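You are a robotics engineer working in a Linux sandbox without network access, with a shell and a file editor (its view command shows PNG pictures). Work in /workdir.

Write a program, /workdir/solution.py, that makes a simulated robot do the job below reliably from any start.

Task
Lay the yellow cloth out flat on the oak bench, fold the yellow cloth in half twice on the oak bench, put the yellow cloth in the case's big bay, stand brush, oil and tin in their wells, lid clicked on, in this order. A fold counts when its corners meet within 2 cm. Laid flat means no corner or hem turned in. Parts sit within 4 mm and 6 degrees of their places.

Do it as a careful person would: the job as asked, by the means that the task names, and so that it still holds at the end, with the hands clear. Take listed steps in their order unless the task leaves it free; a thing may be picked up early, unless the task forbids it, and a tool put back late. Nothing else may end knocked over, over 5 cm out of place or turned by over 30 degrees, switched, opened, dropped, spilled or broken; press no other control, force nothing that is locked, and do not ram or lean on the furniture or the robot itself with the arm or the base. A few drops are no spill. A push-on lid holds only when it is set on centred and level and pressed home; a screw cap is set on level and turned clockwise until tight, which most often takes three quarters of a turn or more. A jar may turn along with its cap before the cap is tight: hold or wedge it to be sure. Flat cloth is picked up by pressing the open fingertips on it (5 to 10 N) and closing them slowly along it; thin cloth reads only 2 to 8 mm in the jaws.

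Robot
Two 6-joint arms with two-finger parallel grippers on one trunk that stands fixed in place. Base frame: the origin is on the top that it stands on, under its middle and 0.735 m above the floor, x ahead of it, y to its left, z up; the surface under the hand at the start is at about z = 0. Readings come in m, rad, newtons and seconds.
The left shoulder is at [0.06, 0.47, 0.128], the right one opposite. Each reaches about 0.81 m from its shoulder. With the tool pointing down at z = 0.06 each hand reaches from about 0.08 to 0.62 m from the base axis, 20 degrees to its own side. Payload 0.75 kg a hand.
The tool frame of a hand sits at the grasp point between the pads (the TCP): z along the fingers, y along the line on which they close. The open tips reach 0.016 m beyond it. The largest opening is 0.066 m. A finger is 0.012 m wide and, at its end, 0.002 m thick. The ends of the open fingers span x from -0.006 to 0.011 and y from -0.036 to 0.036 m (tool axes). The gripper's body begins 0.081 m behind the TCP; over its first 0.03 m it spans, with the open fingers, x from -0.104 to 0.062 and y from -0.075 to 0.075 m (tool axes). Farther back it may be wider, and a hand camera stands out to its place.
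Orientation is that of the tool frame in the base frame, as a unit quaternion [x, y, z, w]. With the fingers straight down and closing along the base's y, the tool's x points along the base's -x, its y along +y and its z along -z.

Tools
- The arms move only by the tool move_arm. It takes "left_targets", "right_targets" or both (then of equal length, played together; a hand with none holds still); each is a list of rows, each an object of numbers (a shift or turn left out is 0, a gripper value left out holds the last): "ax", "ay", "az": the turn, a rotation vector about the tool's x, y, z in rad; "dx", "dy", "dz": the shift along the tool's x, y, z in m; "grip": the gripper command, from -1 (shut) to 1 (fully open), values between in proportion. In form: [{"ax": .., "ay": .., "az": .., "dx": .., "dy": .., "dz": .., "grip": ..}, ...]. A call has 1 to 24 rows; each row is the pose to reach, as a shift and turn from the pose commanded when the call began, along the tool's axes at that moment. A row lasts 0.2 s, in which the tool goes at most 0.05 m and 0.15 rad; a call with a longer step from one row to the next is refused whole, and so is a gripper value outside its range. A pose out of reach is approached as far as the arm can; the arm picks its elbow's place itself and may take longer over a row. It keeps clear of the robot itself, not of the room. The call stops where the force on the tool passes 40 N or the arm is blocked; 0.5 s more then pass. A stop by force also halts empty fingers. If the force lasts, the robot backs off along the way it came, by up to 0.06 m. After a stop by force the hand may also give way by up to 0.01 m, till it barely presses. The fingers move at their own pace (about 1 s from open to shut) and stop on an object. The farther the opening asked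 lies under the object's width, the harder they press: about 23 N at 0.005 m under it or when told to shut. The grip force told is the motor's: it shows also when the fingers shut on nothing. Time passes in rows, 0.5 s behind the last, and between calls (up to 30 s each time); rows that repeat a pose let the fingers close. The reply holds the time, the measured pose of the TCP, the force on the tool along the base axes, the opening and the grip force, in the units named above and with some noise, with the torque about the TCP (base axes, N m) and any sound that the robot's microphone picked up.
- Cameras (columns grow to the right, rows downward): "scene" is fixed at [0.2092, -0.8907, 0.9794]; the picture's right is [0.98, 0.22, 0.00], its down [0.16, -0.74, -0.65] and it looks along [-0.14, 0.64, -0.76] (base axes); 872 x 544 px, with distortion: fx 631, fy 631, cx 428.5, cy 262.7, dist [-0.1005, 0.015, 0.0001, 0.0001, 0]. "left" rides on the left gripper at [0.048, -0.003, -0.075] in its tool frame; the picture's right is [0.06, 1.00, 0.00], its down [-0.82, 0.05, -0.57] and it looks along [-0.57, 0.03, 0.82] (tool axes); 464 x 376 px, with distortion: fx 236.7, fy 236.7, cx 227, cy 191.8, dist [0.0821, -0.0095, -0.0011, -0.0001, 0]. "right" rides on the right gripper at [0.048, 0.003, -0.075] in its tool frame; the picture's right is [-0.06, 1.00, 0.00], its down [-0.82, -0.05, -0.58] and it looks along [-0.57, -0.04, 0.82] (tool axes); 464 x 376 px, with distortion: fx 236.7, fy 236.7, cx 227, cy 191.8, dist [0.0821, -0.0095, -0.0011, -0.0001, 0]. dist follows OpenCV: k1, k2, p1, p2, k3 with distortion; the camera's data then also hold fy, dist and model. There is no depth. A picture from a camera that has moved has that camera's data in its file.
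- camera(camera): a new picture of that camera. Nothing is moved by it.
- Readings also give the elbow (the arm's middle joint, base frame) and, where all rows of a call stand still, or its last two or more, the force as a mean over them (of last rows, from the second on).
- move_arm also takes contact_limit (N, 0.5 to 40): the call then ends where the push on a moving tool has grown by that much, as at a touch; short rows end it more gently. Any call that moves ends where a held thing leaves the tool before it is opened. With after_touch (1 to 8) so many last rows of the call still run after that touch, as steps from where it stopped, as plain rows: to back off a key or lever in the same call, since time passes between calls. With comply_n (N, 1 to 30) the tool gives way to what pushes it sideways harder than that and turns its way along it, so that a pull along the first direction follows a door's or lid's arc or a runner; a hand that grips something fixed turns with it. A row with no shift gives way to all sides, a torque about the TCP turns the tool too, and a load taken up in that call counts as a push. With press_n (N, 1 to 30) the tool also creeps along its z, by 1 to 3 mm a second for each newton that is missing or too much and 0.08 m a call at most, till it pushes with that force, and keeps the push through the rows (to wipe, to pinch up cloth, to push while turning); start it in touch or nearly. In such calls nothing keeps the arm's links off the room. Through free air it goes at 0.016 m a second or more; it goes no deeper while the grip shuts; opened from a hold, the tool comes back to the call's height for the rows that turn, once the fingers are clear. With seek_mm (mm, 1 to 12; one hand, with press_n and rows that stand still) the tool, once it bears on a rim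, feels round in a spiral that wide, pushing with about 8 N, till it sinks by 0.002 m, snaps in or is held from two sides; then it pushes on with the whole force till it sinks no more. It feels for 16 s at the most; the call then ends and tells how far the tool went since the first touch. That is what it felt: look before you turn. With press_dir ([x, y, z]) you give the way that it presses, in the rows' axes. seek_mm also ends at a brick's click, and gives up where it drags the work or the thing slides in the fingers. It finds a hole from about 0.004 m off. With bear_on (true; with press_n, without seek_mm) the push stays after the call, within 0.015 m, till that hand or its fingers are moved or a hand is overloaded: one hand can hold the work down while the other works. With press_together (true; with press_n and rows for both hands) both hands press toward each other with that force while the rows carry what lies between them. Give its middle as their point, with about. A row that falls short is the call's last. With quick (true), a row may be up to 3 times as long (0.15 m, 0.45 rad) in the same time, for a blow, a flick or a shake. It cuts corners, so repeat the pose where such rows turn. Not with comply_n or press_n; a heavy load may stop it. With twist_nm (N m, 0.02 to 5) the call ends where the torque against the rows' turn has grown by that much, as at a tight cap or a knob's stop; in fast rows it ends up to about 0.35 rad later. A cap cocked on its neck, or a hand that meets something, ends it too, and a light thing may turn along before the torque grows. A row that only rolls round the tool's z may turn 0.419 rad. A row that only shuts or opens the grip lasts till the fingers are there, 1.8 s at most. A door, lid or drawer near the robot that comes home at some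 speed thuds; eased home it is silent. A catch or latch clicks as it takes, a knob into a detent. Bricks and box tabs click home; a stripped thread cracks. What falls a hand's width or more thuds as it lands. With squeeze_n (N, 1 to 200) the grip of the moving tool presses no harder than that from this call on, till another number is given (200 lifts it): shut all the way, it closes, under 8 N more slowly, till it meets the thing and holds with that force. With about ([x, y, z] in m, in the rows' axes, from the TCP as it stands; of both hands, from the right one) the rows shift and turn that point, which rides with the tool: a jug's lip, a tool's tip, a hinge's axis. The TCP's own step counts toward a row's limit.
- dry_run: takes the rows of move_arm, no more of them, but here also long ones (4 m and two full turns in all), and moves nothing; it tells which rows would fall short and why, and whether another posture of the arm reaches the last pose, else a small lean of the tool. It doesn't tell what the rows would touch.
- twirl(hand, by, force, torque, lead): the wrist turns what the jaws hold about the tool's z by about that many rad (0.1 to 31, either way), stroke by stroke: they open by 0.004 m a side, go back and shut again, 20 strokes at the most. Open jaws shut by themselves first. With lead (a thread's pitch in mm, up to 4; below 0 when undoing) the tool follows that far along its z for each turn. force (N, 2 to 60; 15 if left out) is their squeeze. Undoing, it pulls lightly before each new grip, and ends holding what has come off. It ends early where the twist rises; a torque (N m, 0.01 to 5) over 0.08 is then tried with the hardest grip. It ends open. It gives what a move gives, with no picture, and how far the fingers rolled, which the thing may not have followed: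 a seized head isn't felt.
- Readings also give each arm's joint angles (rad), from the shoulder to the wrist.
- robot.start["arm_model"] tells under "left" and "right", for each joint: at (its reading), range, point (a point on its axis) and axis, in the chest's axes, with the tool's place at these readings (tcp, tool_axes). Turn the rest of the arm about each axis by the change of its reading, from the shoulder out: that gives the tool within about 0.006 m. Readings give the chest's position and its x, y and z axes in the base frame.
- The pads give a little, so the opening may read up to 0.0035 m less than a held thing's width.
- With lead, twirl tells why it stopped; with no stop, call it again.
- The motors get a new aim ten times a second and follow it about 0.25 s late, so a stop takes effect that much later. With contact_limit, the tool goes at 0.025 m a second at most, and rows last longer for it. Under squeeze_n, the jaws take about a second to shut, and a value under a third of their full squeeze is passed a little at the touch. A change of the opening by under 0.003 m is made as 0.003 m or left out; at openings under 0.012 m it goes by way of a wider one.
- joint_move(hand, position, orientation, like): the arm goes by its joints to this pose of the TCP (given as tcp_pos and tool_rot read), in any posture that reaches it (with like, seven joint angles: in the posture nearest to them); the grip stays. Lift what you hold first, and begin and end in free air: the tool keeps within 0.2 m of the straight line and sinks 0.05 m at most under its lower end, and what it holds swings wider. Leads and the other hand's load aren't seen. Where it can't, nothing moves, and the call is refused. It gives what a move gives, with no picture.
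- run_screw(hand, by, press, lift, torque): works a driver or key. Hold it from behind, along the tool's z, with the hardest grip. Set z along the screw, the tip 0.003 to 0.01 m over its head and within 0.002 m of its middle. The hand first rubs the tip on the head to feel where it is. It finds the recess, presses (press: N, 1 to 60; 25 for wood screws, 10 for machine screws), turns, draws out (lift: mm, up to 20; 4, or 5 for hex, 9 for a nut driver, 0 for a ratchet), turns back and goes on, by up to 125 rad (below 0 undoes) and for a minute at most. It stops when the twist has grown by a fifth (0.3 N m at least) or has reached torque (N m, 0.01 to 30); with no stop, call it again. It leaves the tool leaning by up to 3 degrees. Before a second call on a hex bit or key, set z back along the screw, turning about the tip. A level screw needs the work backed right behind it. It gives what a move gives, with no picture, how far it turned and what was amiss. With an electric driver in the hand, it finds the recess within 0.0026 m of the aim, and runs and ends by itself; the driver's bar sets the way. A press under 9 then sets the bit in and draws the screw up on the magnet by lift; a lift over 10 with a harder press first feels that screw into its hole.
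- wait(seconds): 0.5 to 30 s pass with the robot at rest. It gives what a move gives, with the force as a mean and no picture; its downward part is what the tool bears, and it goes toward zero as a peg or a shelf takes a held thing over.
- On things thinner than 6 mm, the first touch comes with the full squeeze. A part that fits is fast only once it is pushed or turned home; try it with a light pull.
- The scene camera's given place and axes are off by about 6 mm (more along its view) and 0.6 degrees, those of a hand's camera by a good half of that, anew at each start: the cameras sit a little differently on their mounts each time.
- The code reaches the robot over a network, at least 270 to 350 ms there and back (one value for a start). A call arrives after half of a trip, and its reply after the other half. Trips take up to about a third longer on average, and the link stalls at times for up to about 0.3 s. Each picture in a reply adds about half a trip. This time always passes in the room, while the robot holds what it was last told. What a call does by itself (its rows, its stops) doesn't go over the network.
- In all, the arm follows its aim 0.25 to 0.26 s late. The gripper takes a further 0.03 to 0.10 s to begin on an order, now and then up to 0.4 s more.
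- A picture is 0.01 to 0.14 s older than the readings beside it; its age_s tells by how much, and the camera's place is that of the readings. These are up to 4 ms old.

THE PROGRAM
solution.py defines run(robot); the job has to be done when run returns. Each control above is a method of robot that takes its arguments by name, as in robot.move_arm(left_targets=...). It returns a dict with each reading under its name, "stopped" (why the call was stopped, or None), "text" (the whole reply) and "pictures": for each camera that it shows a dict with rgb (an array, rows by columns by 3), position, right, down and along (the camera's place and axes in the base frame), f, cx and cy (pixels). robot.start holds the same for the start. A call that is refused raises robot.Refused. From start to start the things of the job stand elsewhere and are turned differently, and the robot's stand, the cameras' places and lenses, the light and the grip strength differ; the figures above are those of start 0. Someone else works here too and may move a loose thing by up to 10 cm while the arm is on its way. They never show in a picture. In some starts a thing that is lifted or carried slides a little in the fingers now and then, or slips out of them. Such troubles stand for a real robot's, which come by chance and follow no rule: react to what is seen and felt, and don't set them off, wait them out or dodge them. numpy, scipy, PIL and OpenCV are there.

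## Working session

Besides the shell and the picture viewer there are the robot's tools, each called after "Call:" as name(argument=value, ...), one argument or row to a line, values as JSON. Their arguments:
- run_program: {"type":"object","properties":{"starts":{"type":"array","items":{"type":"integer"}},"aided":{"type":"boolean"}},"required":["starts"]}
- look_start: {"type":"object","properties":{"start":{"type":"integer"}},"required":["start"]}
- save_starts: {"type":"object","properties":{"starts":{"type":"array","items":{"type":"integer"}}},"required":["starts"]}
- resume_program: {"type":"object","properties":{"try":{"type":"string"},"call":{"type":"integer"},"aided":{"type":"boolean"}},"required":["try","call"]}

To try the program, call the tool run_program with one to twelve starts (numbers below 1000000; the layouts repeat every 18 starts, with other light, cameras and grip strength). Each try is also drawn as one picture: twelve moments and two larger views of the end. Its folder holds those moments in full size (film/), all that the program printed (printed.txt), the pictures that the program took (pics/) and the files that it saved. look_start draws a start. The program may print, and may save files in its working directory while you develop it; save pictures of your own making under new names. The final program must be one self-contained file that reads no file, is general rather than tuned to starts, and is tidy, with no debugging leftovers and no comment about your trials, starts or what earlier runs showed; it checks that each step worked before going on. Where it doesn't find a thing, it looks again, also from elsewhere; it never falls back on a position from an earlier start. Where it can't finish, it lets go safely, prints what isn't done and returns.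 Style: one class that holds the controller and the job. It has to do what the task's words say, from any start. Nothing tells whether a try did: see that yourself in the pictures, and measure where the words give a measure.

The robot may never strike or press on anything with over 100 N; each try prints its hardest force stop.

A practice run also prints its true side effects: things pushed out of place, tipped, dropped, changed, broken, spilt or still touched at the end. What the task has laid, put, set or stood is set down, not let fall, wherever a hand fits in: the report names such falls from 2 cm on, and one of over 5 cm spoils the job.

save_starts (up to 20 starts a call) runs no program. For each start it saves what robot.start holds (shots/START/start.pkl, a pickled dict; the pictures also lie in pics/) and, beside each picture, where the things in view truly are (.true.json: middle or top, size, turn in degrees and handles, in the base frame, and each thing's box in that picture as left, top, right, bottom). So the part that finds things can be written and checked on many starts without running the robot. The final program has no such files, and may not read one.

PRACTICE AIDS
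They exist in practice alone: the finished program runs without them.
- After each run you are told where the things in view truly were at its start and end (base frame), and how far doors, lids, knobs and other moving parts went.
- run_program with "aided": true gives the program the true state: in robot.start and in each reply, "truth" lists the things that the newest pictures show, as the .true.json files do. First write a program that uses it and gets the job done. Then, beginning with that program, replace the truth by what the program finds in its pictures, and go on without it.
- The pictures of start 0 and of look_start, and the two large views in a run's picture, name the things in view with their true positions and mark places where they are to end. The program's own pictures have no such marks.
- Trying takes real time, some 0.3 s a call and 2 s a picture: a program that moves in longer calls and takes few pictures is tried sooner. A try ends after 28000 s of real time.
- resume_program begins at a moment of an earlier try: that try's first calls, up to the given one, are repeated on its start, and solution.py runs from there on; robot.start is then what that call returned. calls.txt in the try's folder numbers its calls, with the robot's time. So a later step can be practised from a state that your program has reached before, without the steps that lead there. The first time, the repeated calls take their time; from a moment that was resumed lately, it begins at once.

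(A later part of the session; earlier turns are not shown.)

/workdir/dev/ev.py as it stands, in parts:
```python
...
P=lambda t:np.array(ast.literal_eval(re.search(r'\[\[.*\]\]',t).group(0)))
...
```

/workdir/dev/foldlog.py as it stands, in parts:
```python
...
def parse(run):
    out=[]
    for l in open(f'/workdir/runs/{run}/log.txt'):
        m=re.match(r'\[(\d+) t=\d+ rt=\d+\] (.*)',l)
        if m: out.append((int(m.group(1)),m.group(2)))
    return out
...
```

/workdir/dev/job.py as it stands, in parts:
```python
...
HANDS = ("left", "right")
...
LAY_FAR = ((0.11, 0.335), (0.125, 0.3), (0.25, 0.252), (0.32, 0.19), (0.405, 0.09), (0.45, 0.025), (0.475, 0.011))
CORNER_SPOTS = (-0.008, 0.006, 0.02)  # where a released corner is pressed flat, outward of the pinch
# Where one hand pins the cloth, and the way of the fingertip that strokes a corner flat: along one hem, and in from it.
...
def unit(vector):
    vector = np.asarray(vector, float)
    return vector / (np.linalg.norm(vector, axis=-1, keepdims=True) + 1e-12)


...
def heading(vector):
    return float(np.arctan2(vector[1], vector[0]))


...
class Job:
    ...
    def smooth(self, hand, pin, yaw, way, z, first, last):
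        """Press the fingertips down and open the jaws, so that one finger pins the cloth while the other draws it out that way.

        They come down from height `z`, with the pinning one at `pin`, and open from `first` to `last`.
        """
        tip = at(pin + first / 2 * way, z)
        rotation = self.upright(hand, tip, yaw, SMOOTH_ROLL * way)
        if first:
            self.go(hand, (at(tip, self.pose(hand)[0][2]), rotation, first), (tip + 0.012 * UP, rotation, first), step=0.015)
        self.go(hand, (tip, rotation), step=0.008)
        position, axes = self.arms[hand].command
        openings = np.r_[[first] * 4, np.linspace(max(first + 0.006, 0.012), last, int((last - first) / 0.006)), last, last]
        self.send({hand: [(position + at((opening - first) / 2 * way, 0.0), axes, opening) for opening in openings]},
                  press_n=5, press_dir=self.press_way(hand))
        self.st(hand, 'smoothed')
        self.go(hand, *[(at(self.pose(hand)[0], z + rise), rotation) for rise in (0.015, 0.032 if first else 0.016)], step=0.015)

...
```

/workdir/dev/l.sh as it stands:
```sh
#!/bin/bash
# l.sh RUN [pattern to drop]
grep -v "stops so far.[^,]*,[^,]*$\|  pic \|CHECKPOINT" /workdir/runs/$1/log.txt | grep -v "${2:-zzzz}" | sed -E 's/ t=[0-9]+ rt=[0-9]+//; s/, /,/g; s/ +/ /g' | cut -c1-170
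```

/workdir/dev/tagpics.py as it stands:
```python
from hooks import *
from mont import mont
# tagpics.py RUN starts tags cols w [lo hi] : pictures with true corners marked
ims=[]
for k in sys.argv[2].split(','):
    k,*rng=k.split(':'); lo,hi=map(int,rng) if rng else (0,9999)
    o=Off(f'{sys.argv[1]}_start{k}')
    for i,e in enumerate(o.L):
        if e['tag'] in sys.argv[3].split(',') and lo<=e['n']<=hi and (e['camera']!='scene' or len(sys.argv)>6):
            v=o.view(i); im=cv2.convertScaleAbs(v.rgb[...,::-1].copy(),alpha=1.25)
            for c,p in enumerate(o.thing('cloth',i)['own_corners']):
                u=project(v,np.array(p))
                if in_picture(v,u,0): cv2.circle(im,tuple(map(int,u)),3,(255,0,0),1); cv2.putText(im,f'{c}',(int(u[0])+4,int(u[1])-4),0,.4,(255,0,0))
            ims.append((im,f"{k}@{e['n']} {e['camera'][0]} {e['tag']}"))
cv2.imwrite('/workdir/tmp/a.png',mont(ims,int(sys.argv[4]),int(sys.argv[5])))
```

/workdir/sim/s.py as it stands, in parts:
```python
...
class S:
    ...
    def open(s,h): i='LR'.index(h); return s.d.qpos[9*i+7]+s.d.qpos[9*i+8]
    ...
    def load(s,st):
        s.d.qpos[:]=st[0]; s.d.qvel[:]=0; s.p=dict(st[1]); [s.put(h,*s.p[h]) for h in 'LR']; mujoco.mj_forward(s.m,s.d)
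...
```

View /workdir/tmp/a.png

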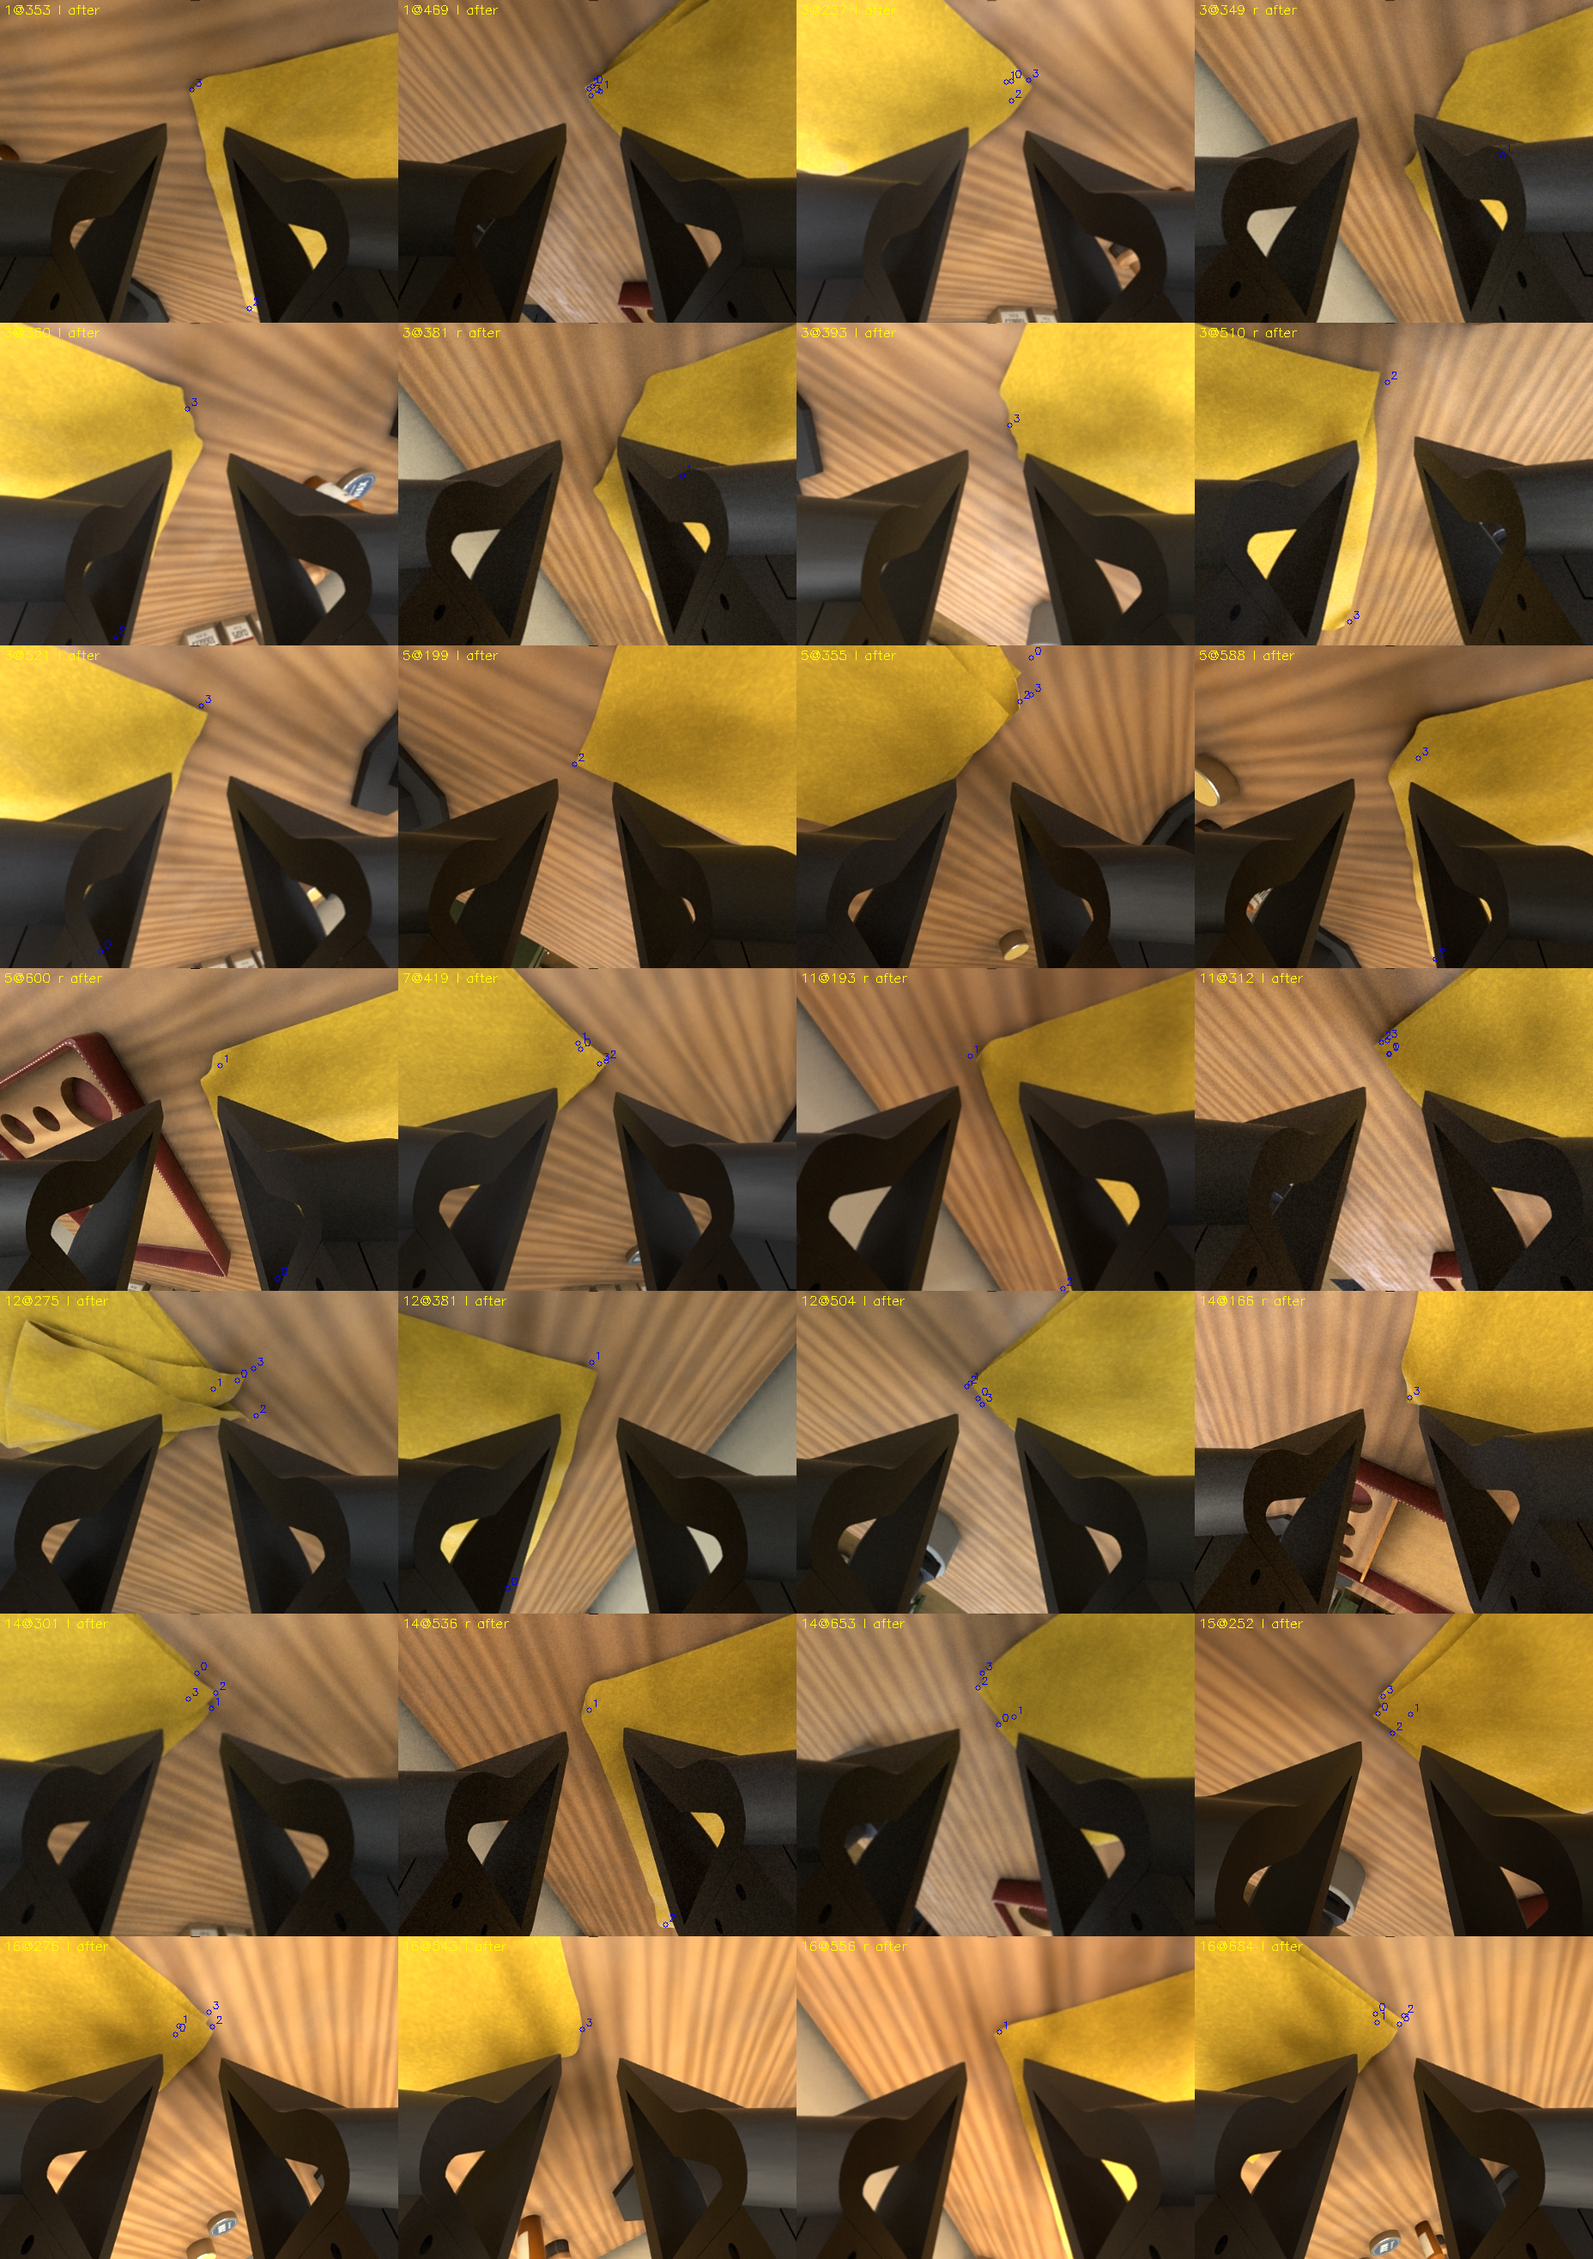

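```bash
cd /workdir/dev; cat t28.py; python3 t28.py 078 2>&1 | cut -c1-220; cat foldlog.py; cat exp5.py | head -60; grep -n "def gaps" -A14 exp*.py | head -60
```

```text
from hooks import *
from foldlog import parse
from ev import P
import re,glob
V=lambda t:np.array([float(x) for x in t.split()])
r=lambda x:np.round(x).astype(int).tolist()
for run in sys.argv[1].split(','):
  for d in sorted(glob.glob(f'/workdir/runs/{run}_start*'),key=lambda d:int(d.split('start')[1])):
    name=d.split('/')[-1]; L=parse(name)
    for j,(n,t) in enumerate(L):
        if not t.startswith('PLAN'): continue
        nx=next((k for k in range(j+1,len(L)) if L[k][1].startswith(('PLAN','STATE'))),len(L)); seg=L[j:nx]
        if not any(t.startswith('CLOTH down') for _,t in seg): continue
        g=lambda tag,S=seg:[P(t) for _,t in S if t.startswith('CLOTH '+tag)]
        S=g('survey',L[:j])[-1]; H=g('half',L[:j])[-1]; up=list(np.argsort(-H[:,2])[:2])
        Lf=list(np.argsort(-S[:,1])[:2]); R=[k for k in range(4) if k not in Lf]; order=sorted(R,key=lambda k:k in up)+sorted(Lf,key=lambda k:k not in up)
        fw=unit((S[R].mean(0)-S[Lf].mean(0))[:2]); ac=np.array([-fw[1],fw[0]]); M=np.array([fw,ac])
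        D=g('down')[0][order]; F=g('folded')[0][order]; low=D[:2,:2].mean(0)
        tip=V(re.search(r'\[(.*?)\]',[t for _,t in seg if t.startswith(' left')][-1]).group(1))
        ben=[(V(re.findall(r'\[(.*?)\]',t)[1]),t.split(']')[-1]) for _,t in seg if t.startswith('beneath')]
        rest=L[nx:]; end=next((k for k,(m,t) in enumerate(rest) if t.startswith(('CLOTH slid'))),0); sm=g('smooth',rest[:end]); A=(sm[-1][order] if sm else F)
        pl=[V(re.search(r'\[(.*?)\]',t).group(1)) for _,t in seg if t.startswith('pinch left')][-1]
        cl=[V(re.search(r'\[(.*?)\]',t).group(1)) for _,t in seg if t.startswith('closed left')][-1]
        op=[t.split()[-1] for _,t in seg if t.startswith('pinch')]
        print(name[4:].ljust(8),'seen-low',[r(M@(b*1e3-low)) for b,_ in ben],'low-tip',r(M@(low-tip[:2]*1e3)),'z',r(tip[2]*1e3),'top0-pinch',r((S[order][2:,:2]-cl[:2]*1e3)@M.T),'rel',r((F[2:,:2]-F[:2,:2].mean(0))@M.T),'sm',r((A[2:,:2]-A[:2,:2].mean(0))@M.T),op)
start0   seen-low [[-7, 2], [-7, 2]] low-tip [26, 23] z 13 top0-pinch [[-24, 21], [-35, 8]] rel [[3, -6], [5, -37]] sm [[29, -8], [19, -31]] ['0.0018', '0.0016']
start1   seen-low [[-6, -1], [-4, -1]] low-tip [21, 29] z 16 top0-pinch [[-13, 28], [-27, 29]] rel [[-9, 1], [-7, -6]] sm [[0, 7], [-2, -2]] ['0.0021', '0.0018']
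start2   seen-low [[-2, 5], [-2, 5]] low-tip [21, 22] z 13 top0-pinch [[-28, 19], [-26, 23]] rel [[14, -10], [-174, -138]] sm [[13, -12], [-173, -139]] ['0.0075', '0.0018']
start3   seen-low [[-7, 2], [-7, 1]] low-tip [25, 29] z 20 top0-pinch [[-26, 13], [-25, 19]] rel [[15, -12], [-4, -22]] sm [[16, -5], [9, -1]] ['0.002', '0.002']
start5   seen-low [[3, 12], [5, 2]] low-tip [17, 17] z 14 top0-pinch [[-30, 23], [-36, 10]] rel [[-6, -25], [-38, -21]] sm [[14, -16], [17, -26]] ['0.0019', '0.0008']
start7   seen-low [[1, -7], [2, -8]] low-tip [17, 37] z 10 top0-pinch [[-20, 24], [-26, 28]] rel [[10, -23], [4, -22]] sm [[20, -15], [18, -7]] ['0.0018', '0.0032']
start11  seen-low [[-12, 5], [-6, 3]] low-tip [26, 24] z 20 top0-pinch [[-26, 28], [-28, 14]] rel [[9, -5], [-3, -18]] sm [[10, -3], [2, -17]] ['0.0017', '0.0013']
start12  seen-low [[2, 12], [3, 11]] low-tip [16, 16] z 17 top0-pinch [[-35, 14], [-44, -1]] rel [[-35, -12], [-41, -24]] sm [[-21, 4], [-58, -13]] ['0.0018', '0.0016']
start12  seen-low [[10, 0], [11, 1]] low-tip [11, 26] z 8 top0-pinch [[-26, 21], [-36, 19]] rel [[6, -16], [8, -18]] sm [[19, -6], [14, -9]] ['0.0022', '0.0024']
start14  seen-low [[0, 9], [0, 10]] low-tip [19, 18] z 17 top0-pinch [[-30, 8], [-31, 26]] rel [[8, -11], [-4, -11]] sm [[21, -6], [8, -1]] ['0.0022', '0.0019']
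start14  seen-low [[1, 3], [2, 3]] low-tip [19, 24] z 17 top0-pinch [[-28, 23], [-37, 12]] rel [[32, -13], [4, -36]] sm [[33, -8], [22, -25]] ['0.0022', '0.0014']
start15  seen-low [[-1, -7], [1, -7]] low-tip [19, 36] z 17 top0-pinch [[-12, 26], [-25, 29]] rel [[17, -14], [13, -16]] sm [[25, -5], [18, -3]] ['0.0018', '0.002']
start16  seen-low [[-3, 6], [-2, 6]] low-tip [22, 20] z 15 top0-pinch [[-13, 29], [-28, 21]] rel [[6, 14], [7, -6]] sm [[11, 17], [14, 1]] ['0.002', '0.0016']
start16  seen-low [[-4, 4], [-1, 0]] low-tip [19, 28] z 21 top0-pinch [[-21, 26], [-35, 14]] rel [[16, 11], [-38, -27]] sm [[17, 11], [-33, -37]] ['0.0022', '0.0014']
import sys,re,ast,numpy as np
def parse(run):
    out=[]
    for l in open(f'/workdir/runs/{run}/log.txt'):
        m=re.match(r'\[(\d+) t=\d+ rt=\d+\] (.*)',l)
        if m: out.append((int(m.group(1)),m.group(2)))
    return out
if __name__=='__main__':
  for k in sys.argv[2].split(','):
    run=f'{sys.argv[1]}_start{k}'; L=parse(run); made=None
    for i,(n,t) in enumerate(L):
        if t.startswith('STATE'): st=t.split(); made=st[2]
        if t.startswith('CLOTH'):
            tag=t.split()[1]; C=np.array(ast.literal_eval(re.search(r'\[\[.*\]\]',t).group(0)))
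            if tag=='hang':
                top=np.argsort(-C[:,2])[:2]; top=top[np.argsort(-C[top,1])]
                if made=='0':
                    bot=[j for j in range(4) if j not in top]; bot.sort(key=lambda j:-C[j,1]); s=f'{k}@{n} '
            if made=='0' and tag in('half','down','ironed','folded'):
                if tag=='half': s+=f'half {C[bot,:2].tolist()} '; B=C[bot]
                else: s+=f"{tag[0]} {(C[top]-C[bot])[:,:2].tolist()} "
                if tag=='folded': print((s+f' botmoved {(C[bot]-B)[:,:2].tolist()} z {C[top,2].tolist()}').replace(', ',','))
from exp4 import *
class P(M):
    def tt(s,plan,tag):
        name=plan.name
        try: t=s.tr(name)
        except Exception: return s.say('no truth',name)
        f=at(t['centre'],t['foot_top_z'][0]); line=f'{tag} {name} true {mm(f)} tilt {t["tilt"]} model {mm(s.held_foot(plan))} open {s.opening(plan.hand)} F {s.reading[plan.hand+"_force"]}'
        c=s.thing('care case')
        if c and f[1]<-.15:
            cs=np.r_[c['centre'][:2],np.radians(c['yaw']+90)]
            if name=='lid' and s.thing('wax tin'): g=np.array(s.thing('wax tin')['centre'])
            else: g=s.from_case([*WELLS[name if name!='lid' else 'tin'][:2],0],cs)
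            line+=f' OFF {mm((f-g)[:2])} case {mm(cs[:2])},{c["yaw"]}'
        s.say(line)
    def rel(s,plan,foot,seen):
        if foot is None or seen is None or not s.truth: return
        try:
            t=s.tr(plan.name); c=s.thing('care case'); cs=np.r_[c['centre'][:2],np.radians(c['yaw']+90)]
            g=np.array(s.tr('tin')['centre']) if plan.name=='lid' else s.from_case([*WELLS[plan.name][:2],0],cs)
            e=((foot-seen)-(np.array(t['centre'])-g))[:2]; f=-unit(plan.last[:2,0])
            s.say('REL',plan.name,'measured-true fwd %.1f left %.1f'%(e@f*1e3,cross(f,e)*1e3),'dz',mm(foot[2]-t['foot_top_z'][0]),'tilt',t['tilt'])
        except Exception as x: s.say('rel?',repr(x))
    def things(s):
        for n in THINGS:
            t=s.thing(FULL[n]); s.say('  final',n,t and (mm(t['centre']),t['tilt'],t['foot_top_z']),'model',mm(s.feet.get(n,np.zeros(3))))
exp2.py:22:    def gaps(s,tag):
exp2.py-23-        T=s.T(); s.C(tag); s.say('GAPS',tag,[(i,j,int(norm(T[i]-T[j])*1e3)) for i,j in combinations(range(4),2) if norm(T[i]-T[j])<0.15])
exp2.py-24-    def box(s,spot,z):
exp2.py-25-        i0=len(s.views); cl=s.survey_cloth(spot,z); b=s.fit_box(cl); s.say('area',cl.area,b and (b.sides,b.bulge,b.blunt)); s.maps.append(dict(views=range(i0,len(s.views)),tips=None,truth=s.T())); return cl,b
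exp2.py-26-FULL={'brush':'brush','oil':'bottle','tin':'wax tin','lid':'lid'}
exp2.py-27-class H(G):
exp2.py-28-    def tr(s,name):
exp2.py-29-        t=s.thing(FULL[name])
exp2.py-30-        if t: s.__dict__.setdefault('last',{})[name]=t
exp2.py-31-        return s.last[name]
exp2.py-32-    def tt(s,name,hand,goal=None):
exp2.py-33-        t=s.tr(name); f=at(t['centre'],t['foot_top_z'][0]); tip,R=s.pose(hand)
exp2.py-34-        s.say('   TRUE',name,(f*1e3).round(),'tilt',t['tilt'],'model-true',((tip+R@s.held-f)*1e3).round(1),'' if goal is None else ('true-goal',((f-goal)*1e3).round(1)))
exp2.py-35-    def refine(s,hand,name):
exp2.py-36-        s.pic(hand,name); t=s.tr(name); s.feet[name]=at(t['centre'],t['foot_top_z'][0])
--
exp4.py:10:    def gaps(s,tag):
exp4.py-11-        T=s.T(); s.C(tag); s.say('GAPS',tag,[(i,j,int(norm(T[i]-T[j])*1e3)) for i,j in combinations(range(4),2) if norm(T[i]-T[j])<0.12])
exp4.py-12-    def roll_log(s,hands,tag):
exp4.py-13-        for h in hands:
exp4.py-14-            t,r=s.pose(h); s.say('ROLL',tag,h,(t*1e3).round(1),'rise %.0f'%(r[2,1]*1e3),'Fz',s.reading[h+'_force'][2],'T %.2f'%(np.array(s.reading[h+'_wrist_torque'])@r[:,0]),s.opening(h))
exp4.py-15-        s.C(tag)
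exp4.py-16-    def survey_cloth(s,*a,**k):
exp4.py-17-        s.i0=len(s.views); return Dev.survey_cloth(s,*a,**k)
exp4.py-18-    def state_log(s,cl,b,seen,made):
exp4.py-19-        s.gaps('survey'); s.say('STATE seen',seen,'made',made,'area',round(cl.area,4),'open',s.thing('cloth')['lies_open'],b and (mm(b.sides),mm(b.bulge),mm(b.blunt),b.points.round(1).tolist()))
exp4.py-20-        s.maps.append(dict(views=range(s.i0,len(s.views)),tips=None,truth=s.T(),tag=f'{seen}')); s.made=made; s.ck('survey')
exp4.py-21-    def tr(s,name):
exp4.py-22-        t=s.thing(FULL[name])
exp4.py-23-        if t: s.__dict__.setdefault('last',{})[name]=t
exp4.py-24-        return s.last[name]
```

```bash
cd /workdir/runs/078_start15; ls; ls pics | head -5; ls film; cat printed.txt | tail -20; python3 - <<'E'
import pickle
L=pickle.load(open('log.pkl','rb'))
for t in L['views'][-1]['truth']:
    if 'cloth' in t['name']: print(t)
E
```

```text
calls.txt
ck_132.pkl
ck_174.pkl
ck_188.pkl
ck_220.pkl
ck_240.pkl
ck_258.pkl
ck_279.pkl
ck_84.pkl
ck_87.pkl
film
film.png
log.pkl
log.txt
pics
printed.txt
solution.py
000_left.json
000_left.png
000_right.json
000_right.png
000_scene.json
00_0s.png
01_52s.png
02_97s.png
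03_148s.png
04_225s.png
05_343s.png
06_506s.png
07_630s.png
08_780s.png
09_963s.png
10_1188s.png
11_1337s.png
{'name': 'yellow cloth', 'centre': [0.282, -0.283, 0.009], 'corners': [[0.212, -0.364, 0.012], [0.367, -0.354, 0.02], [0.36, -0.21, 0.007], [0.197, -0.212, 0.008]], 'top_z': 0.025, 'own_corners': [[0.196, -0.218, 0.015], [0.217, -0.208, 0.006], [0.197, -0.212, 0.008], [0.204, -0.209, 0.009]], 'lies_open': 0.25}
```

```bash
cd /workdir/dev; cat t29.py; python3 t29.py 076,078 2>&1 | cut -c1-250 | sed 's/, /,/g'
```

```text
from hooks import *
from foldlog import parse
from ev import P
import re,glob
V=lambda t:np.array([float(x) for x in t.split()])*1e3
B=lambda t,k=0:V(re.findall(r'\[(.*?)\]',t)[k])[:2]
r=lambda x:np.round(x).astype(int).tolist()
rows=[]
for run in sys.argv[1].split(','):
  for d in sorted(glob.glob(f'/workdir/runs/{run}_start*'),key=lambda d:int(d.split('start')[1])):
    name=d.split('/')[-1]; L=parse(name)
    for j,(n,t) in enumerate(L):
        if not t.startswith('CLOTH half'): continue
        a=max(k for k in range(j) if L[k][1].startswith('STATE')); nx=next((k for k in range(j+1,len(L)) if L[k][1].startswith(('STATE','CLOTH half'))),None)
        if nx is None or not L[nx][1].startswith('STATE'): continue
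        seg=L[a-2:nx]; g=lambda tag:[P(t) for _,t in seg if t.startswith('CLOTH '+tag)]
        if not g('folded'): continue
        S=g('survey')[0]; H=g('half')[-1]; D=g('down')[0]; F=g('survey')[-1]
        up=sorted(np.argsort(-H[:,2])[:2],key=lambda k:-H[k,1]); lo=sorted(np.argsort(-H[:,2])[2:],key=lambda k:-H[k,1])
        lf=unit((S[up[0]]-S[up[1]])[:2]); fw0=np.array([lf[1],-lf[0]]); l2=unit((D[lo[0]]-D[lo[1]])[:2]); fw=np.array([l2[1],-l2[0]])
        out=[]
        for h,u,b,sg in zip(HANDS,up,lo,(1,-1)):
            T=lambda p:[t for _,t in seg if t.startswith(p)]
            cl=B(T('closed '+h)[-1]); pt=B(T('pinch '+h)[-1]); yaw=float(T('pinch '+h)[-1].split('yaw')[1].split()[0]); tilt=float(T('pinch '+h)[-1].split('tilt')[1].split()[0])
            M0=np.array([fw0,sg*lf]); M=np.array([fw,sg*l2]); tip=B(T(' '+h)[-1])
            seen=[B(t) for t in T(f'corner {h} {sg} ')]
            e=dict(name=name,hand=h,yaw=yaw,tilt=tilt,true=M0@(S[u,:2]-cl),seen=M0@(pt-cl),low=M@(D[b,:2]-tip),res=M@(F[u,:2]-F[b,:2]),err=M@(seen[-1]-H[b,:2]) if seen else np.full(2,99),moved=M@(D[b,:2]-H[b,:2]))
            rows.append(e); out.append(f"{h[0]} y{yaw:.1f} t{tilt} dep{r(e['true'])} seen{r(e['seen'])} err{r(e['err'])} mv{r(e['moved'])} low{r(e['low'])} res{r(e['res'])} sum{r(e['res']+e['low'])}")
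        print(name[1:].replace('_start','_').ljust(6),' | '.join(out).replace(', ',','))
pickle.dump(rows,open('/tmp/f1.pkl','wb'))
76_3   l y-0.8 t0.0 dep[15,18] seen[19,19] err[4,-3] mv[-1,0] low[14,13] res[-11,-3] sum[4,10] | r y0.8 t0.0 dep[11,9] seen[19,16] err[16,-2] mv[0,0] low[5,11] res[17,-21] sum[22,-10]
76_5   l y-0.8 t0.0 dep[11,28] seen[20,20] err[4,-8] mv[1,2] low[18,22] res[-9,-5] sum[10,17] | r y0.8 t0.0 dep[13,14] seen[19,20] err[2,8] mv[1,-1] low[20,7] res[-5,7] sum[16,14]
76_6   l y-0.9 t0.0 dep[18,21] seen[16,21] err[0,5] mv[-1,1] low[20,11] res[7,-7] sum[27,4] | r y0.7 t0.0 dep[18,23] seen[18,20] err[-6,-3] mv[1,1] low[28,20] res[-4,-1] sum[24,19]
76_7   l y-0.8 t0.0 dep[21,22] seen[19,21] err[-3,-2] mv[1,2] low[25,15] res[-4,-2] sum[21,13] | r y0.8 t0.0 dep[14,10] seen[17,16] err[2,-3] mv[-1,1] low[17,17] res[6,-11] sum[24,6]
76_8   l y-0.9 t0.0 dep[18,29] seen[19,18] err[-2,-4] mv[0,-2] low[24,16] res[-3,0] sum[21,16] | r y0.7 t0.0 dep[24,23] seen[18,20] err[-7,-1] mv[0,0] low[28,15] res[-4,2] sum[25,17]
76_9   l y-0.8 t0.0 dep[15,19] seen[19,20] err[3,3] mv[1,0] low[18,11] res[-3,-5] sum[15,6] | r y0.8 t0.0 dep[17,22] seen[20,19] err[3,-11] mv[-1,0] low[17,22] res[-7,0] sum[10,23]
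76_15  l y-0.7 t0.0 dep[21,17] seen[19,21] err[1,3] mv[3,1] low[23,12] res[-4,-12] sum[19,0] | r y0.8 t0.0 dep[15,23] seen[18,19] err[-6,-1] mv[-1,0] low[26,17] res[1,-1] sum[27,16]
76_17  l y-0.8 t0.0 dep[8,24] seen[18,20] err[7,-3] mv[4,4] low[18,19] res[-11,-17] sum[7,2] | r y0.8 t0.0 dep[11,17] seen[19,18] err[6,2] mv[1,-1] low[17,10] res[4,1] sum[21,11]
78_0   l y-0.8 t0.0 dep[19,19] seen[19,18] err[10,-5] mv[2,3] low[14,18] res[20,-7] sum[34,11] | r y0.8 t0.0 dep[10,21] seen[18,16] err[3,0] mv[0,0] low[19,13] res[-10,-2] sum[9,11]
78_0   l y-0.8 t0.0 dep[16,19] seen[18,19] err[3,-2] mv[0,-1] low[17,17] res[9,-10] sum[26,7] | r y0.8 t0.0 dep[8,23] seen[18,17] err[3,0] mv[2,1] low[21,16] res[1,5] sum[22,21]
78_1   l y-0.8 t0.0 dep[17,21] seen[19,20] err[3,2] mv[0,1] low[18,12] res[0,-14] sum[18,-2] | r y0.8 t0.0 dep[17,20] seen[18,18] err[2,1] mv[0,0] low[19,11] res[0,6] sum[19,17]
78_2   l y-0.7 t0.0 dep[10,22] seen[18,20] err[-1,-1] mv[2,0] low[24,13] res[-4,2] sum[20,15] | r y0.8 t0.0 dep[14,20] seen[21,20] err[3,3] mv[-2,0] low[16,7] res[-13,-7] sum[3,0]
78_3   l y-0.9 t0.0 dep[12,19] seen[17,19] err[5,-5] mv[3,-8] low[18,7] res[-6,2] sum[12,8] | r y0.7 t0.0 dep[10,11] seen[19,17] err[9,0] mv[0,0] low[13,9] res[-11,-5] sum[1,3]
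78_5   l y-0.8 t0.0 dep[13,26] seen[20,19] err[9,-7] mv[0,0] low[12,19] res[13,-6] sum[25,13] | r y0.7 t0.0 dep[11,13] seen[19,18] err[11,5] mv[-2,0] low[10,7] res[2,3] sum[12,10]
78_7   l y-0.8 t0.0 dep[17,19] seen[17,20] err[-1,-1] mv[0,0] low[22,14] res[-4,-6] sum[18,8] | r y0.8 t0.0 dep[17,18] seen[18,18] err[1,3] mv[1,1] low[20,10] res[-4,5] sum[16,15]
78_11  l y-0.8 t0.0 dep[21,20] seen[19,20] err[4,4] mv[-1,-1] low[16,8] res[14,-3] sum[30,5] | r y0.7 t0.0 dep[22,25] seen[19,20] err[-5,-4] mv[1,0] low[26,18] res[-10,-7] sum[16,11]
78_12  l y-0.8 t0.0 dep[8,32] seen[14,28] err[7,-2] mv[-1,0] low[9,21] res[15,-10] sum[24,11] | r y0.8 t0.0 dep[0,29] seen[18,19] err[2,0] mv[0,0] low[17,18] res[-17,-4] sum[0,15]
78_12  l y-0.8 t0.0 dep[10,30] seen[15,25] err[9,-3] mv[8,3] low[17,21] res[1,-10] sum[18,11] | r y0.8 t0.0 dep[9,33] seen[23,22] err[1,2] mv[-4,1] low[15,8] res[-4,10] sum[11,17]
78_14  l y-0.8 t0.0 dep[18,24] seen[18,21] err[-1,-4] mv[4,2] low[28,15] res[-18,-3] sum[10,12] | r y0.8 t0.0 dep[17,13] seen[19,16] err[6,-2] mv[9,3] low[24,12] res[15,-10] sum[40,2]
78_14  l y-0.9 t0.0 dep[19,21] seen[19,19] err[8,-5] mv[6,3] low[21,19] res[11,-9] sum[32,10] | r y0.7 t0.0 dep[18,13] seen[20,22] err[7,1] mv[2,1] low[14,13] res[-10,-4] sum[4,9]
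78_15  l y-0.8 t0.0 dep[21,17] seen[18,20] err[0,3] mv[8,3] low[29,15] res[-3,-12] sum[26,3] | r y0.8 t0.0 dep[16,20] seen[18,19] err[-6,-1] mv[-2,0] low[25,15] res[-1,3] sum[24,18]
78_16  l y-0.8 t0.0 dep[13,21] seen[16,24] err[9,1] mv[0,0] low[9,17] res[8,-16] sum[16,1] | r y0.8 t0.0 dep[12,16] seen[16,16] err[2,-2] mv[1,0] low[19,16] res[-11,-8] sum[8,8]
78_16  l y-0.8 t0.0 dep[12,22] seen[17,21] err[7,3] mv[-2,2] low[12,11] res[12,-14] sum[24,-2] | r y0.8 t0.0 dep[11,23] seen[17,18] err[6,-1] mv[2,2] low[16,11] res[-8,7] sum[8,18]
```

```bash
cd /workdir/dev; cat > /tmp/t30.py <<'E'
from hooks import *
from foldlog import parse
from ev import P
import re,glob
V=lambda t:np.array([float(x) for x in t.split()])*1e3
B=lambda t,k=0:V(re.findall(r'\[(.*?)\]',t)[k])[:2]
r=lambda x:np.round(x).astype(int).tolist()
for run in sys.argv[1].split(','):
  for d in sorted(glob.glob(f'/workdir/runs/{run}_start*'),key=lambda d:int(d.split('start')[1])):
    name=d.split('/')[-1]; L=parse(name)
    for j,(n,t) in enumerate(L):
        if not t.startswith('CLOTH half'): continue
        nx=next((k for k in range(j+1,len(L)) if L[k][1].startswith(('STATE','CLOTH half'))),None)
        if nx is None or not L[nx][1].startswith('STATE'): continue
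        seg=L[j:nx]; g=lambda tag:[P(t) for _,t in seg if t.startswith('CLOTH '+tag)]
        if not g('folded'): continue
        H=g('half')[-1]; D=g('down')[0]
        up=sorted(np.argsort(-H[:,2])[:2],key=lambda k:-H[k,1]); lo=sorted(np.argsort(-H[:,2])[2:],key=lambda k:-H[k,1])
        l2=unit((D[lo[0]]-D[lo[1]])[:2]); fw=np.array([l2[1],-l2[0]]); out=[]
        for h,u,b,sg in zip(HANDS,up,lo,(1,-1)):
            T=lambda p:[t for _,t in seg if t.startswith(p)]
            M=np.array([fw,sg*l2]); tip=B(T(' '+h)[-1]); sm=B(T('smoothed '+h)[-1]); op=T(' '+h)[-1].split('open')[1].split()[0]
            S=[D,g('opened')[0],g('released')[0],g('folded')[0]]
            out.append(f"{h[0]} {op} sm{r(M@(sm-tip))} U"+''.join(f"{r(M@(x[u,:2]-tip))}" for x in S)+f" L{r(M@(D[b,:2]-tip))}{r(M@(S[-1][b,:2]-tip))}")
        print(name[1:].replace('_start','_').ljust(6),f'a{np.degrees(heading(fw)):+.0f}',' | '.join(out).replace(', ',','))
E
PYTHONPATH=. python3 /tmp/t30.py 076,078
```

```text
Traceback (most recent call last):
  File "/tmp/t30.py", line 1, in <module>
    from hooks import *
  File "/workdir/dev/hooks.py", line 2, in <module>
    from job import *
  File "/workdir/dev/job.py", line 9, in <module>
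    import cv2
ModuleNotFoundError: No module named 'cv2'
```

```bash
cd /workdir/dev; cp /tmp/t30.py t30.py; python3 t30.py 076,078
```

```text
76_3   a-2 l 0.0014 sm[8,8] U[-4,0][3,7][3,7][4,11] L[14,13][14,14] | r 0.0074 sm[8,4] U[-3,-9][22,-8][22,-8][22,-8] L[5,11][5,13]
76_5   a+6 l 0.0016 sm[9,7] U[-14,8][7,11][7,11][12,17] L[18,22][20,22] | r 0.0013 sm[10,9] U[-6,-6][12,5][17,9][21,11] L[20,7][26,5]
76_6   a-0 l 0.0017 sm[11,9] U[-5,11][29,6][29,6][30,6] L[20,11][23,13] | r 0.0021 sm[10,8] U[5,1][23,17][23,17][24,19] L[28,20][28,20]
76_7   a+3 l 0.0018 sm[10,8] U[1,1][17,5][17,5][21,8] L[25,15][25,10] | r 0.0018 sm[9,7] U[-3,2][15,9][15,9][19,13] L[17,17][13,23]
76_8   a-4 l 0.0017 sm[10,9] U[-3,9][27,8][27,8][30,7] L[24,16][33,8] | r 0.0017 sm[12,9] U[5,4][22,18][22,18][24,20] L[28,15][28,18]
76_9   a-1 l 0.0019 sm[11,8] U[-2,-2][14,5][14,5][16,4] L[18,11][19,9] | r 0.0015 sm[10,6] U[-3,3][10,20][10,20][12,22] L[17,22][19,21]
76_15  a-3 l 0.002 sm[8,8] U[4,-3][19,-1][19,-1][19,-1] L[23,12][23,11] | r 0.0018 sm[8,5] U[-2,3][17,17][18,19][19,20] L[26,17][18,21]
76_17  a+2 l 0.002 sm[10,7] U[-9,4][10,3][10,3][8,0] L[18,19][19,17] | r 0.0017 sm[11,11] U[-6,-1][24,13][24,13][25,14] L[17,10][21,13]
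78_0   a-3 l 0.0016 sm[8,8] U[-5,5][35,5][35,5][38,7] L[14,18][17,13] | r 0.002 sm[11,5] U[-5,1][10,9][10,9][8,10] L[19,13][18,12]
78_0   a+0 l 0.0016 sm[11,10] U[-8,7][35,-1][35,-1][36,-3] L[17,17][27,7] | r 0.0022 sm[12,11] U[-3,1][19,23][19,23][24,27] L[21,16][23,22]
78_1   a+0 l 0.0018 sm[9,9] U[0,0][19,-2][19,-2][17,-3] L[18,12][17,11] | r 0.0018 sm[10,5] U[0,0][22,10][22,10][24,18] L[19,11][24,12]
78_2   a-0 l 0.0015 sm[8,8] U[-4,3][8,12][8,12][19,19] L[24,13][23,17] | r 0.0015 sm[10,5] U[-2,-6][2,-1][2,-1][2,1] L[16,7][15,8]
78_3   a-4 l 0.0014 sm[8,8] U[3,-6][11,11][11,11][11,13] L[18,7][17,12] | r 0.0016 sm[8,5] U[-7,-8][5,3][5,3][9,5] L[13,9][21,10]
78_5   a-1 l 0.0018 sm[10,10] U[-9,3][1,17][11,16][24,16] L[12,19][11,22] | r 0.0015 sm[11,6] U[-8,-6][13,8][12,8][14,12] L[10,7][12,9]
78_7   a+1 l 0.0018 sm[8,9] U[1,1][13,8][13,8][14,8] L[22,14][18,14] | r 0.0018 sm[9,5] U[3,-3][14,16][14,16][18,17] L[20,10][22,12]
78_11  a-1 l 0.0017 sm[9,7] U[2,2][23,6][23,6][28,10] L[16,8][14,13] | r 0.002 sm[10,7] U[6,0][17,12][17,12][16,12] L[26,18][26,19]
78_12  a+2 l 0.0016 sm[14,14] U[-17,18][23,13][23,13][23,14] L[9,21][8,24] | r 0.0016 sm[11,14] U[-11,4][-5,15][-5,15][-3,15] L[17,18][14,18]
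78_12  a+3 l 0.0018 sm[9,8] U[-10,8][9,7][9,7][16,8] L[17,21][15,18] | r 0.0012 sm[12,11] U[-17,10][7,16][7,16][15,21] L[15,8][19,11]
78_14  a+8 l 0.0019 sm[8,6] U[0,1][11,11][11,11][11,13] L[28,15][29,15] | r 0.0014 sm[7,7] U[2,-6][-9,5][30,3][35,3] L[24,12][19,13]
78_14  a-4 l 0.0016 sm[6,8] U[1,0][25,11][25,10][34,13] L[21,19][24,22] | r 0.0019 sm[9,5] U[1,-5][8,4][9,4][7,10] L[14,13][17,15]
78_15  a-1 l 0.0022 sm[9,8] U[3,-2][21,3][21,3][22,4] L[29,15][25,16] | r 0.0018 sm[9,8] U[-4,5][23,18][23,18][23,18] L[25,15][24,15]
78_16  a+0 l 0.0018 sm[9,7] U[-7,2][17,-2][17,-2][18,0] L[9,17][11,16] | r 0.0013 sm[11,8] U[0,-4][7,12][7,12][7,12] L[19,16][18,20]
78_16  a-1 l 0.0016 sm[11,6] U[-6,1][24,1][27,2][28,3] L[12,11][16,16] | r 0.0017 sm[9,5] U[-11,5][5,16][5,16][10,19] L[16,11][18,12]
```

```bash
cd /workdir/dev; for p in "5 437 444" "14 311 317" "16 127 134"; do set -- $p; ./l.sh 078_start$1 | awk -F'[][]' -v a=$2 -v b=$3 '$2>=a && $2<=b' | cut -c1-200; sed -n "$2,$3p" ../runs/078_start$1/calls.txt | cut -c1-200; echo; done; ./l.sh 078_start4 | tail -32 | cut -c1-200
```

```text
[438] CLOTH opened [[218,-94,2],[148,-79,1],[112,139,1],[290,45,1]] 0.39 0.035
[439] CLOTH released [[219,-94,1],[149,-78,1],[112,139,1],[290,45,1]] 0.39 0.033
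[441] ! ['stopped in row 11 (left hand): the force on the tool passed its limit at 53 N (the readings are from after the stop); the commanded pose is now the me']
[441] CLOTH ironed [[219,-97,3],[148,-78,1],[112,139,1],[290,45,1]] 0.4 0.033
[442] CLOTH ironed [[219,-97,3],[149,-78,1],[112,139,1],[290,45,1]] 0.4 0.033
[443] CLOTH ironed [[219,-99,3],[149,-79,1],[112,139,1],[290,45,1]] 0.4 0.029
437 988.7 s move_arm
438 990.4 s move_arm
439 994.1 s move_arm
440 995.6 s move_arm
441 998.5 s move_arm
442 1002.4 s move_arm
443 1005.4 s move_arm
444 1006.7 s move_arm

[312] sighted right [-1. -2.]
[314] ! ['stopped in row 12 (right hand): the force on the tool passed its limit at 40 N (the readings are from after the stop); the commanded pose is now the m']
[315] closed right [ 0.2822 -0.0583 0.0053] off [ 1.2 7.1 -6.9] F [-2.4,-4.7,-0.3] open 0.0105 19.5
[316] pinch right [ 0.2767 -0.0787] yaw -0.32 tilt 0.0 True 0.0105
[317] CLOTH raised [[226,83,1],[241,106,1],[228,91,9],[245,87,1]] 0.21 0.066
[317] GAPS raised [(0,1,27),(0,2,11),(0,3,19),(1,2,21),(1,3,19),(2,3,19)]
311 682.5 s move_arm
312 682.8 s camera
313 685.2 s move_arm
314 688.3 s move_arm
315 689.8 s move_arm
316 691.0 s move_arm
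317 692.5 s move_arm

[127] CLOTH survey [[378,77,1],[137,-64,1],[298,75,14],[160,274,15]] 0.5 0.042
[127] GAPS survey [(0,2,81)]
[127] STATE seen None made 0 area 0.0476 open 0.5 ([187,145,248,383],51,[0,25,14,12],[1.7,3.1,3.1,1.5])
[129] sighted left [5. 6.]
[131] ! ['stopped in row 5 (left hand): the force on the tool passed its limit at 43 N (the readings are from after the stop); the commanded pose is now the mea']
[132] closed left [0.1652 0.2646 0.0041] off [ 0.2 -1.5 -4. ] F [0.7,0.9,3.8] open 0.0017 30.9
[133] pinch left [0.1619 0.2766] yaw 0.29 tilt 0.0 True 0.0017
127 236.1 s camera
128 240.4 s move_arm
129 240.8 s camera
130 243.4 s move_arm
131 245.2 s move_arm
132 247.2 s move_arm
133 248.5 s move_arm
134 249.7 s move_arm

[303] CLOTH stroked [[154,200,1],[127,-100,2],[444,-115,1],[416,166,1]] 0.96 0.012
[306] CLOTH after [[154,200,1],[140,-106,1],[444,-114,1],[416,166,1]] 0.96 0.012
[315] CLOTH survey [[154,200,1],[140,-106,1],[444,-114,1],[416,166,1]] 0.96 0.012
[315] GAPS survey []
[315] STATE seen None made 0 area 0.0925 open 0.96 ([303,298,314,308],15,[4,1,29,9],[1.7,2.1,2.9,2.2])
[315] STROKES 1 [('left',np.float64(0.031))]
[322] CLOTH before [[154,200,1],[140,-106,1],[444,-114,1],[416,166,1]] 0.96 0.012
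[324] stroked,wanted [0.4864 0.2001 0.0048] left [0.4801 0.1943 0.01 ] off [69.5 16.6 -4.8] F [-11.9,4.3,7.9] open 0.0287 1.5
[324] CLOTH stroked [[166,205,1],[140,-96,1],[447,-118,1],[424,163,1]] 0.96 0.008
[327] CLOTH after [[156,201,1],[141,-101,1],[449,-113,1],[416,166,1]] 0.96 0.008
[338] CLOTH survey [[156,201,1],[141,-101,1],[449,-113,1],[416,166,1]] 0.96 0.008
[338] GAPS survey []
[338] STATE seen None made 0 area 0.0956 open 0.96 ([307,321,312,304],18,[4,2,32,6],[2.2,2.1,3.1,2.1])
[341] sighted left [-3. 2.]
[343] closed left [ 0.1605 -0.0816 0.0057] off [12.4 8.7 -2.5] F [0.7,-13.9,10.3] open 0.0032 3.6
[344] pinch left [ 0.1396 -0.0972] yaw -0.89 tilt 0.0 True 0.002
[347] sighted right [ 5. -3.]
[349] closed right [ 0.4334 -0.1044 0.0041] off [-9.6 9.6 -4. ] F [-3.0,-6.4,9.4] open 0.0014 25.3
[350] pinch right [ 0.4502 -0.1223] yaw 0.72 tilt 0.0 True 0.0014
[354] CLOTH span 0.260 0.002 0.0017 [[274,199,76],[232,176,333],[229,-88,330],[213,-70,53]] 0.16 0.344
[357] CLOTH opened [[251,224,11],[470,171,5],[479,-105,11],[217,-54,28]] 0.83 0.031
[358] CLOTH released [[246,215,11],[535,163,13],[491,-117,53],[233,-64,28]] 0.9 0.06
[360] CLOTH ironed [[246,215,11],[536,161,13],[463,-80,25],[233,-64,28]] 0.9 0.032
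[361] CLOTH ironed [[246,215,11],[536,161,13],[473,-90,22],[233,-64,28]] 0.9 0.032
[362] CLOTH ironed [[249,210,10],[539,155,13],[482,-100,20],[232,-65,28]] 0.91 0.032
[372] final tin ([179,327,13],0,[0.0,0.025]) model [182,325,0]
[372] final lid ([281,498,6],0,[0.0,0.012]) model [282,502,0]
[372] final oil ([402,399,40],0,[0.0,0.08]) model [406,400,0]
[372] final brush ([274,399,32],0,[0.0,0.064]) model [281,400,0]
[372] CLOTH end [[500,-268,11],[531,-551,7],[402,-576,221],[361,-376,53]] 0.46 0.225
[372] GAPS end []
[372] END
```

```bash
cd /workdir/dev; cat ../runs/078_start4/printed.txt; grep -n "pic " ../runs/078_start4/log.txt | tail -7 | cut -c1-200; python3 tagpics.py 078 4:355:380 survey_cloth,look_down,lab,- 3 560 scene
```

```text
Stopped: the cloth was not found. Not packed: cloth, brush, oil, tin, lid.
216:[338 t=741 rt=1752]   pic 65 right look_down ([[0.156, 0.201, 0.001], [0.141, -0.101, 0.001], [0.449, -0.113, 0.001], [0.416, 0.166, 0.001]], 0.96)
221:[341 t=749 rt=1763]   pic 66 left sight_tip ([[0.156, 0.201, 0.001], [0.141, -0.101, 0.001], [0.449, -0.113, 0.001], [0.416, 0.166, 0.001]], 0.96)
225:[347 t=763 rt=1818]   pic 67 right sight_tip ([[0.154, 0.2, 0.001], [0.169, -0.078, 0.01], [0.45, -0.113, 0.001], [0.415, 0.165, 0.001]], 0.96)
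235:[364 t=806 rt=1987]   pic 68 scene survey_cloth ([[0.249, 0.209, 0.01], [0.539, 0.155, 0.013], [0.484, -0.107, 0.075], [0.239, -0.069, 0.028]], 0.89)
236:[368 t=819 rt=2036]   pic 69 left look_down ([[0.5, -0.268, 0.011], [0.531, -0.551, 0.007], [0.403, -0.577, 0.221], [0.361, -0.377, 0.053]], 0.46)
237:[370 t=822 rt=2048]   pic 70 left look_down ([[0.5, -0.268, 0.011], [0.531, -0.551, 0.007], [0.402, -0.576, 0.221], [0.361, -0.376, 0.053]], 0.46)
238:[372 t=825 rt=2066]   pic 71 scene lab ([[0.5, -0.268, 0.011], [0.531, -0.551, 0.007], [0.402, -0.576, 0.221], [0.361, -0.376, 0.053]], 0.46)
```

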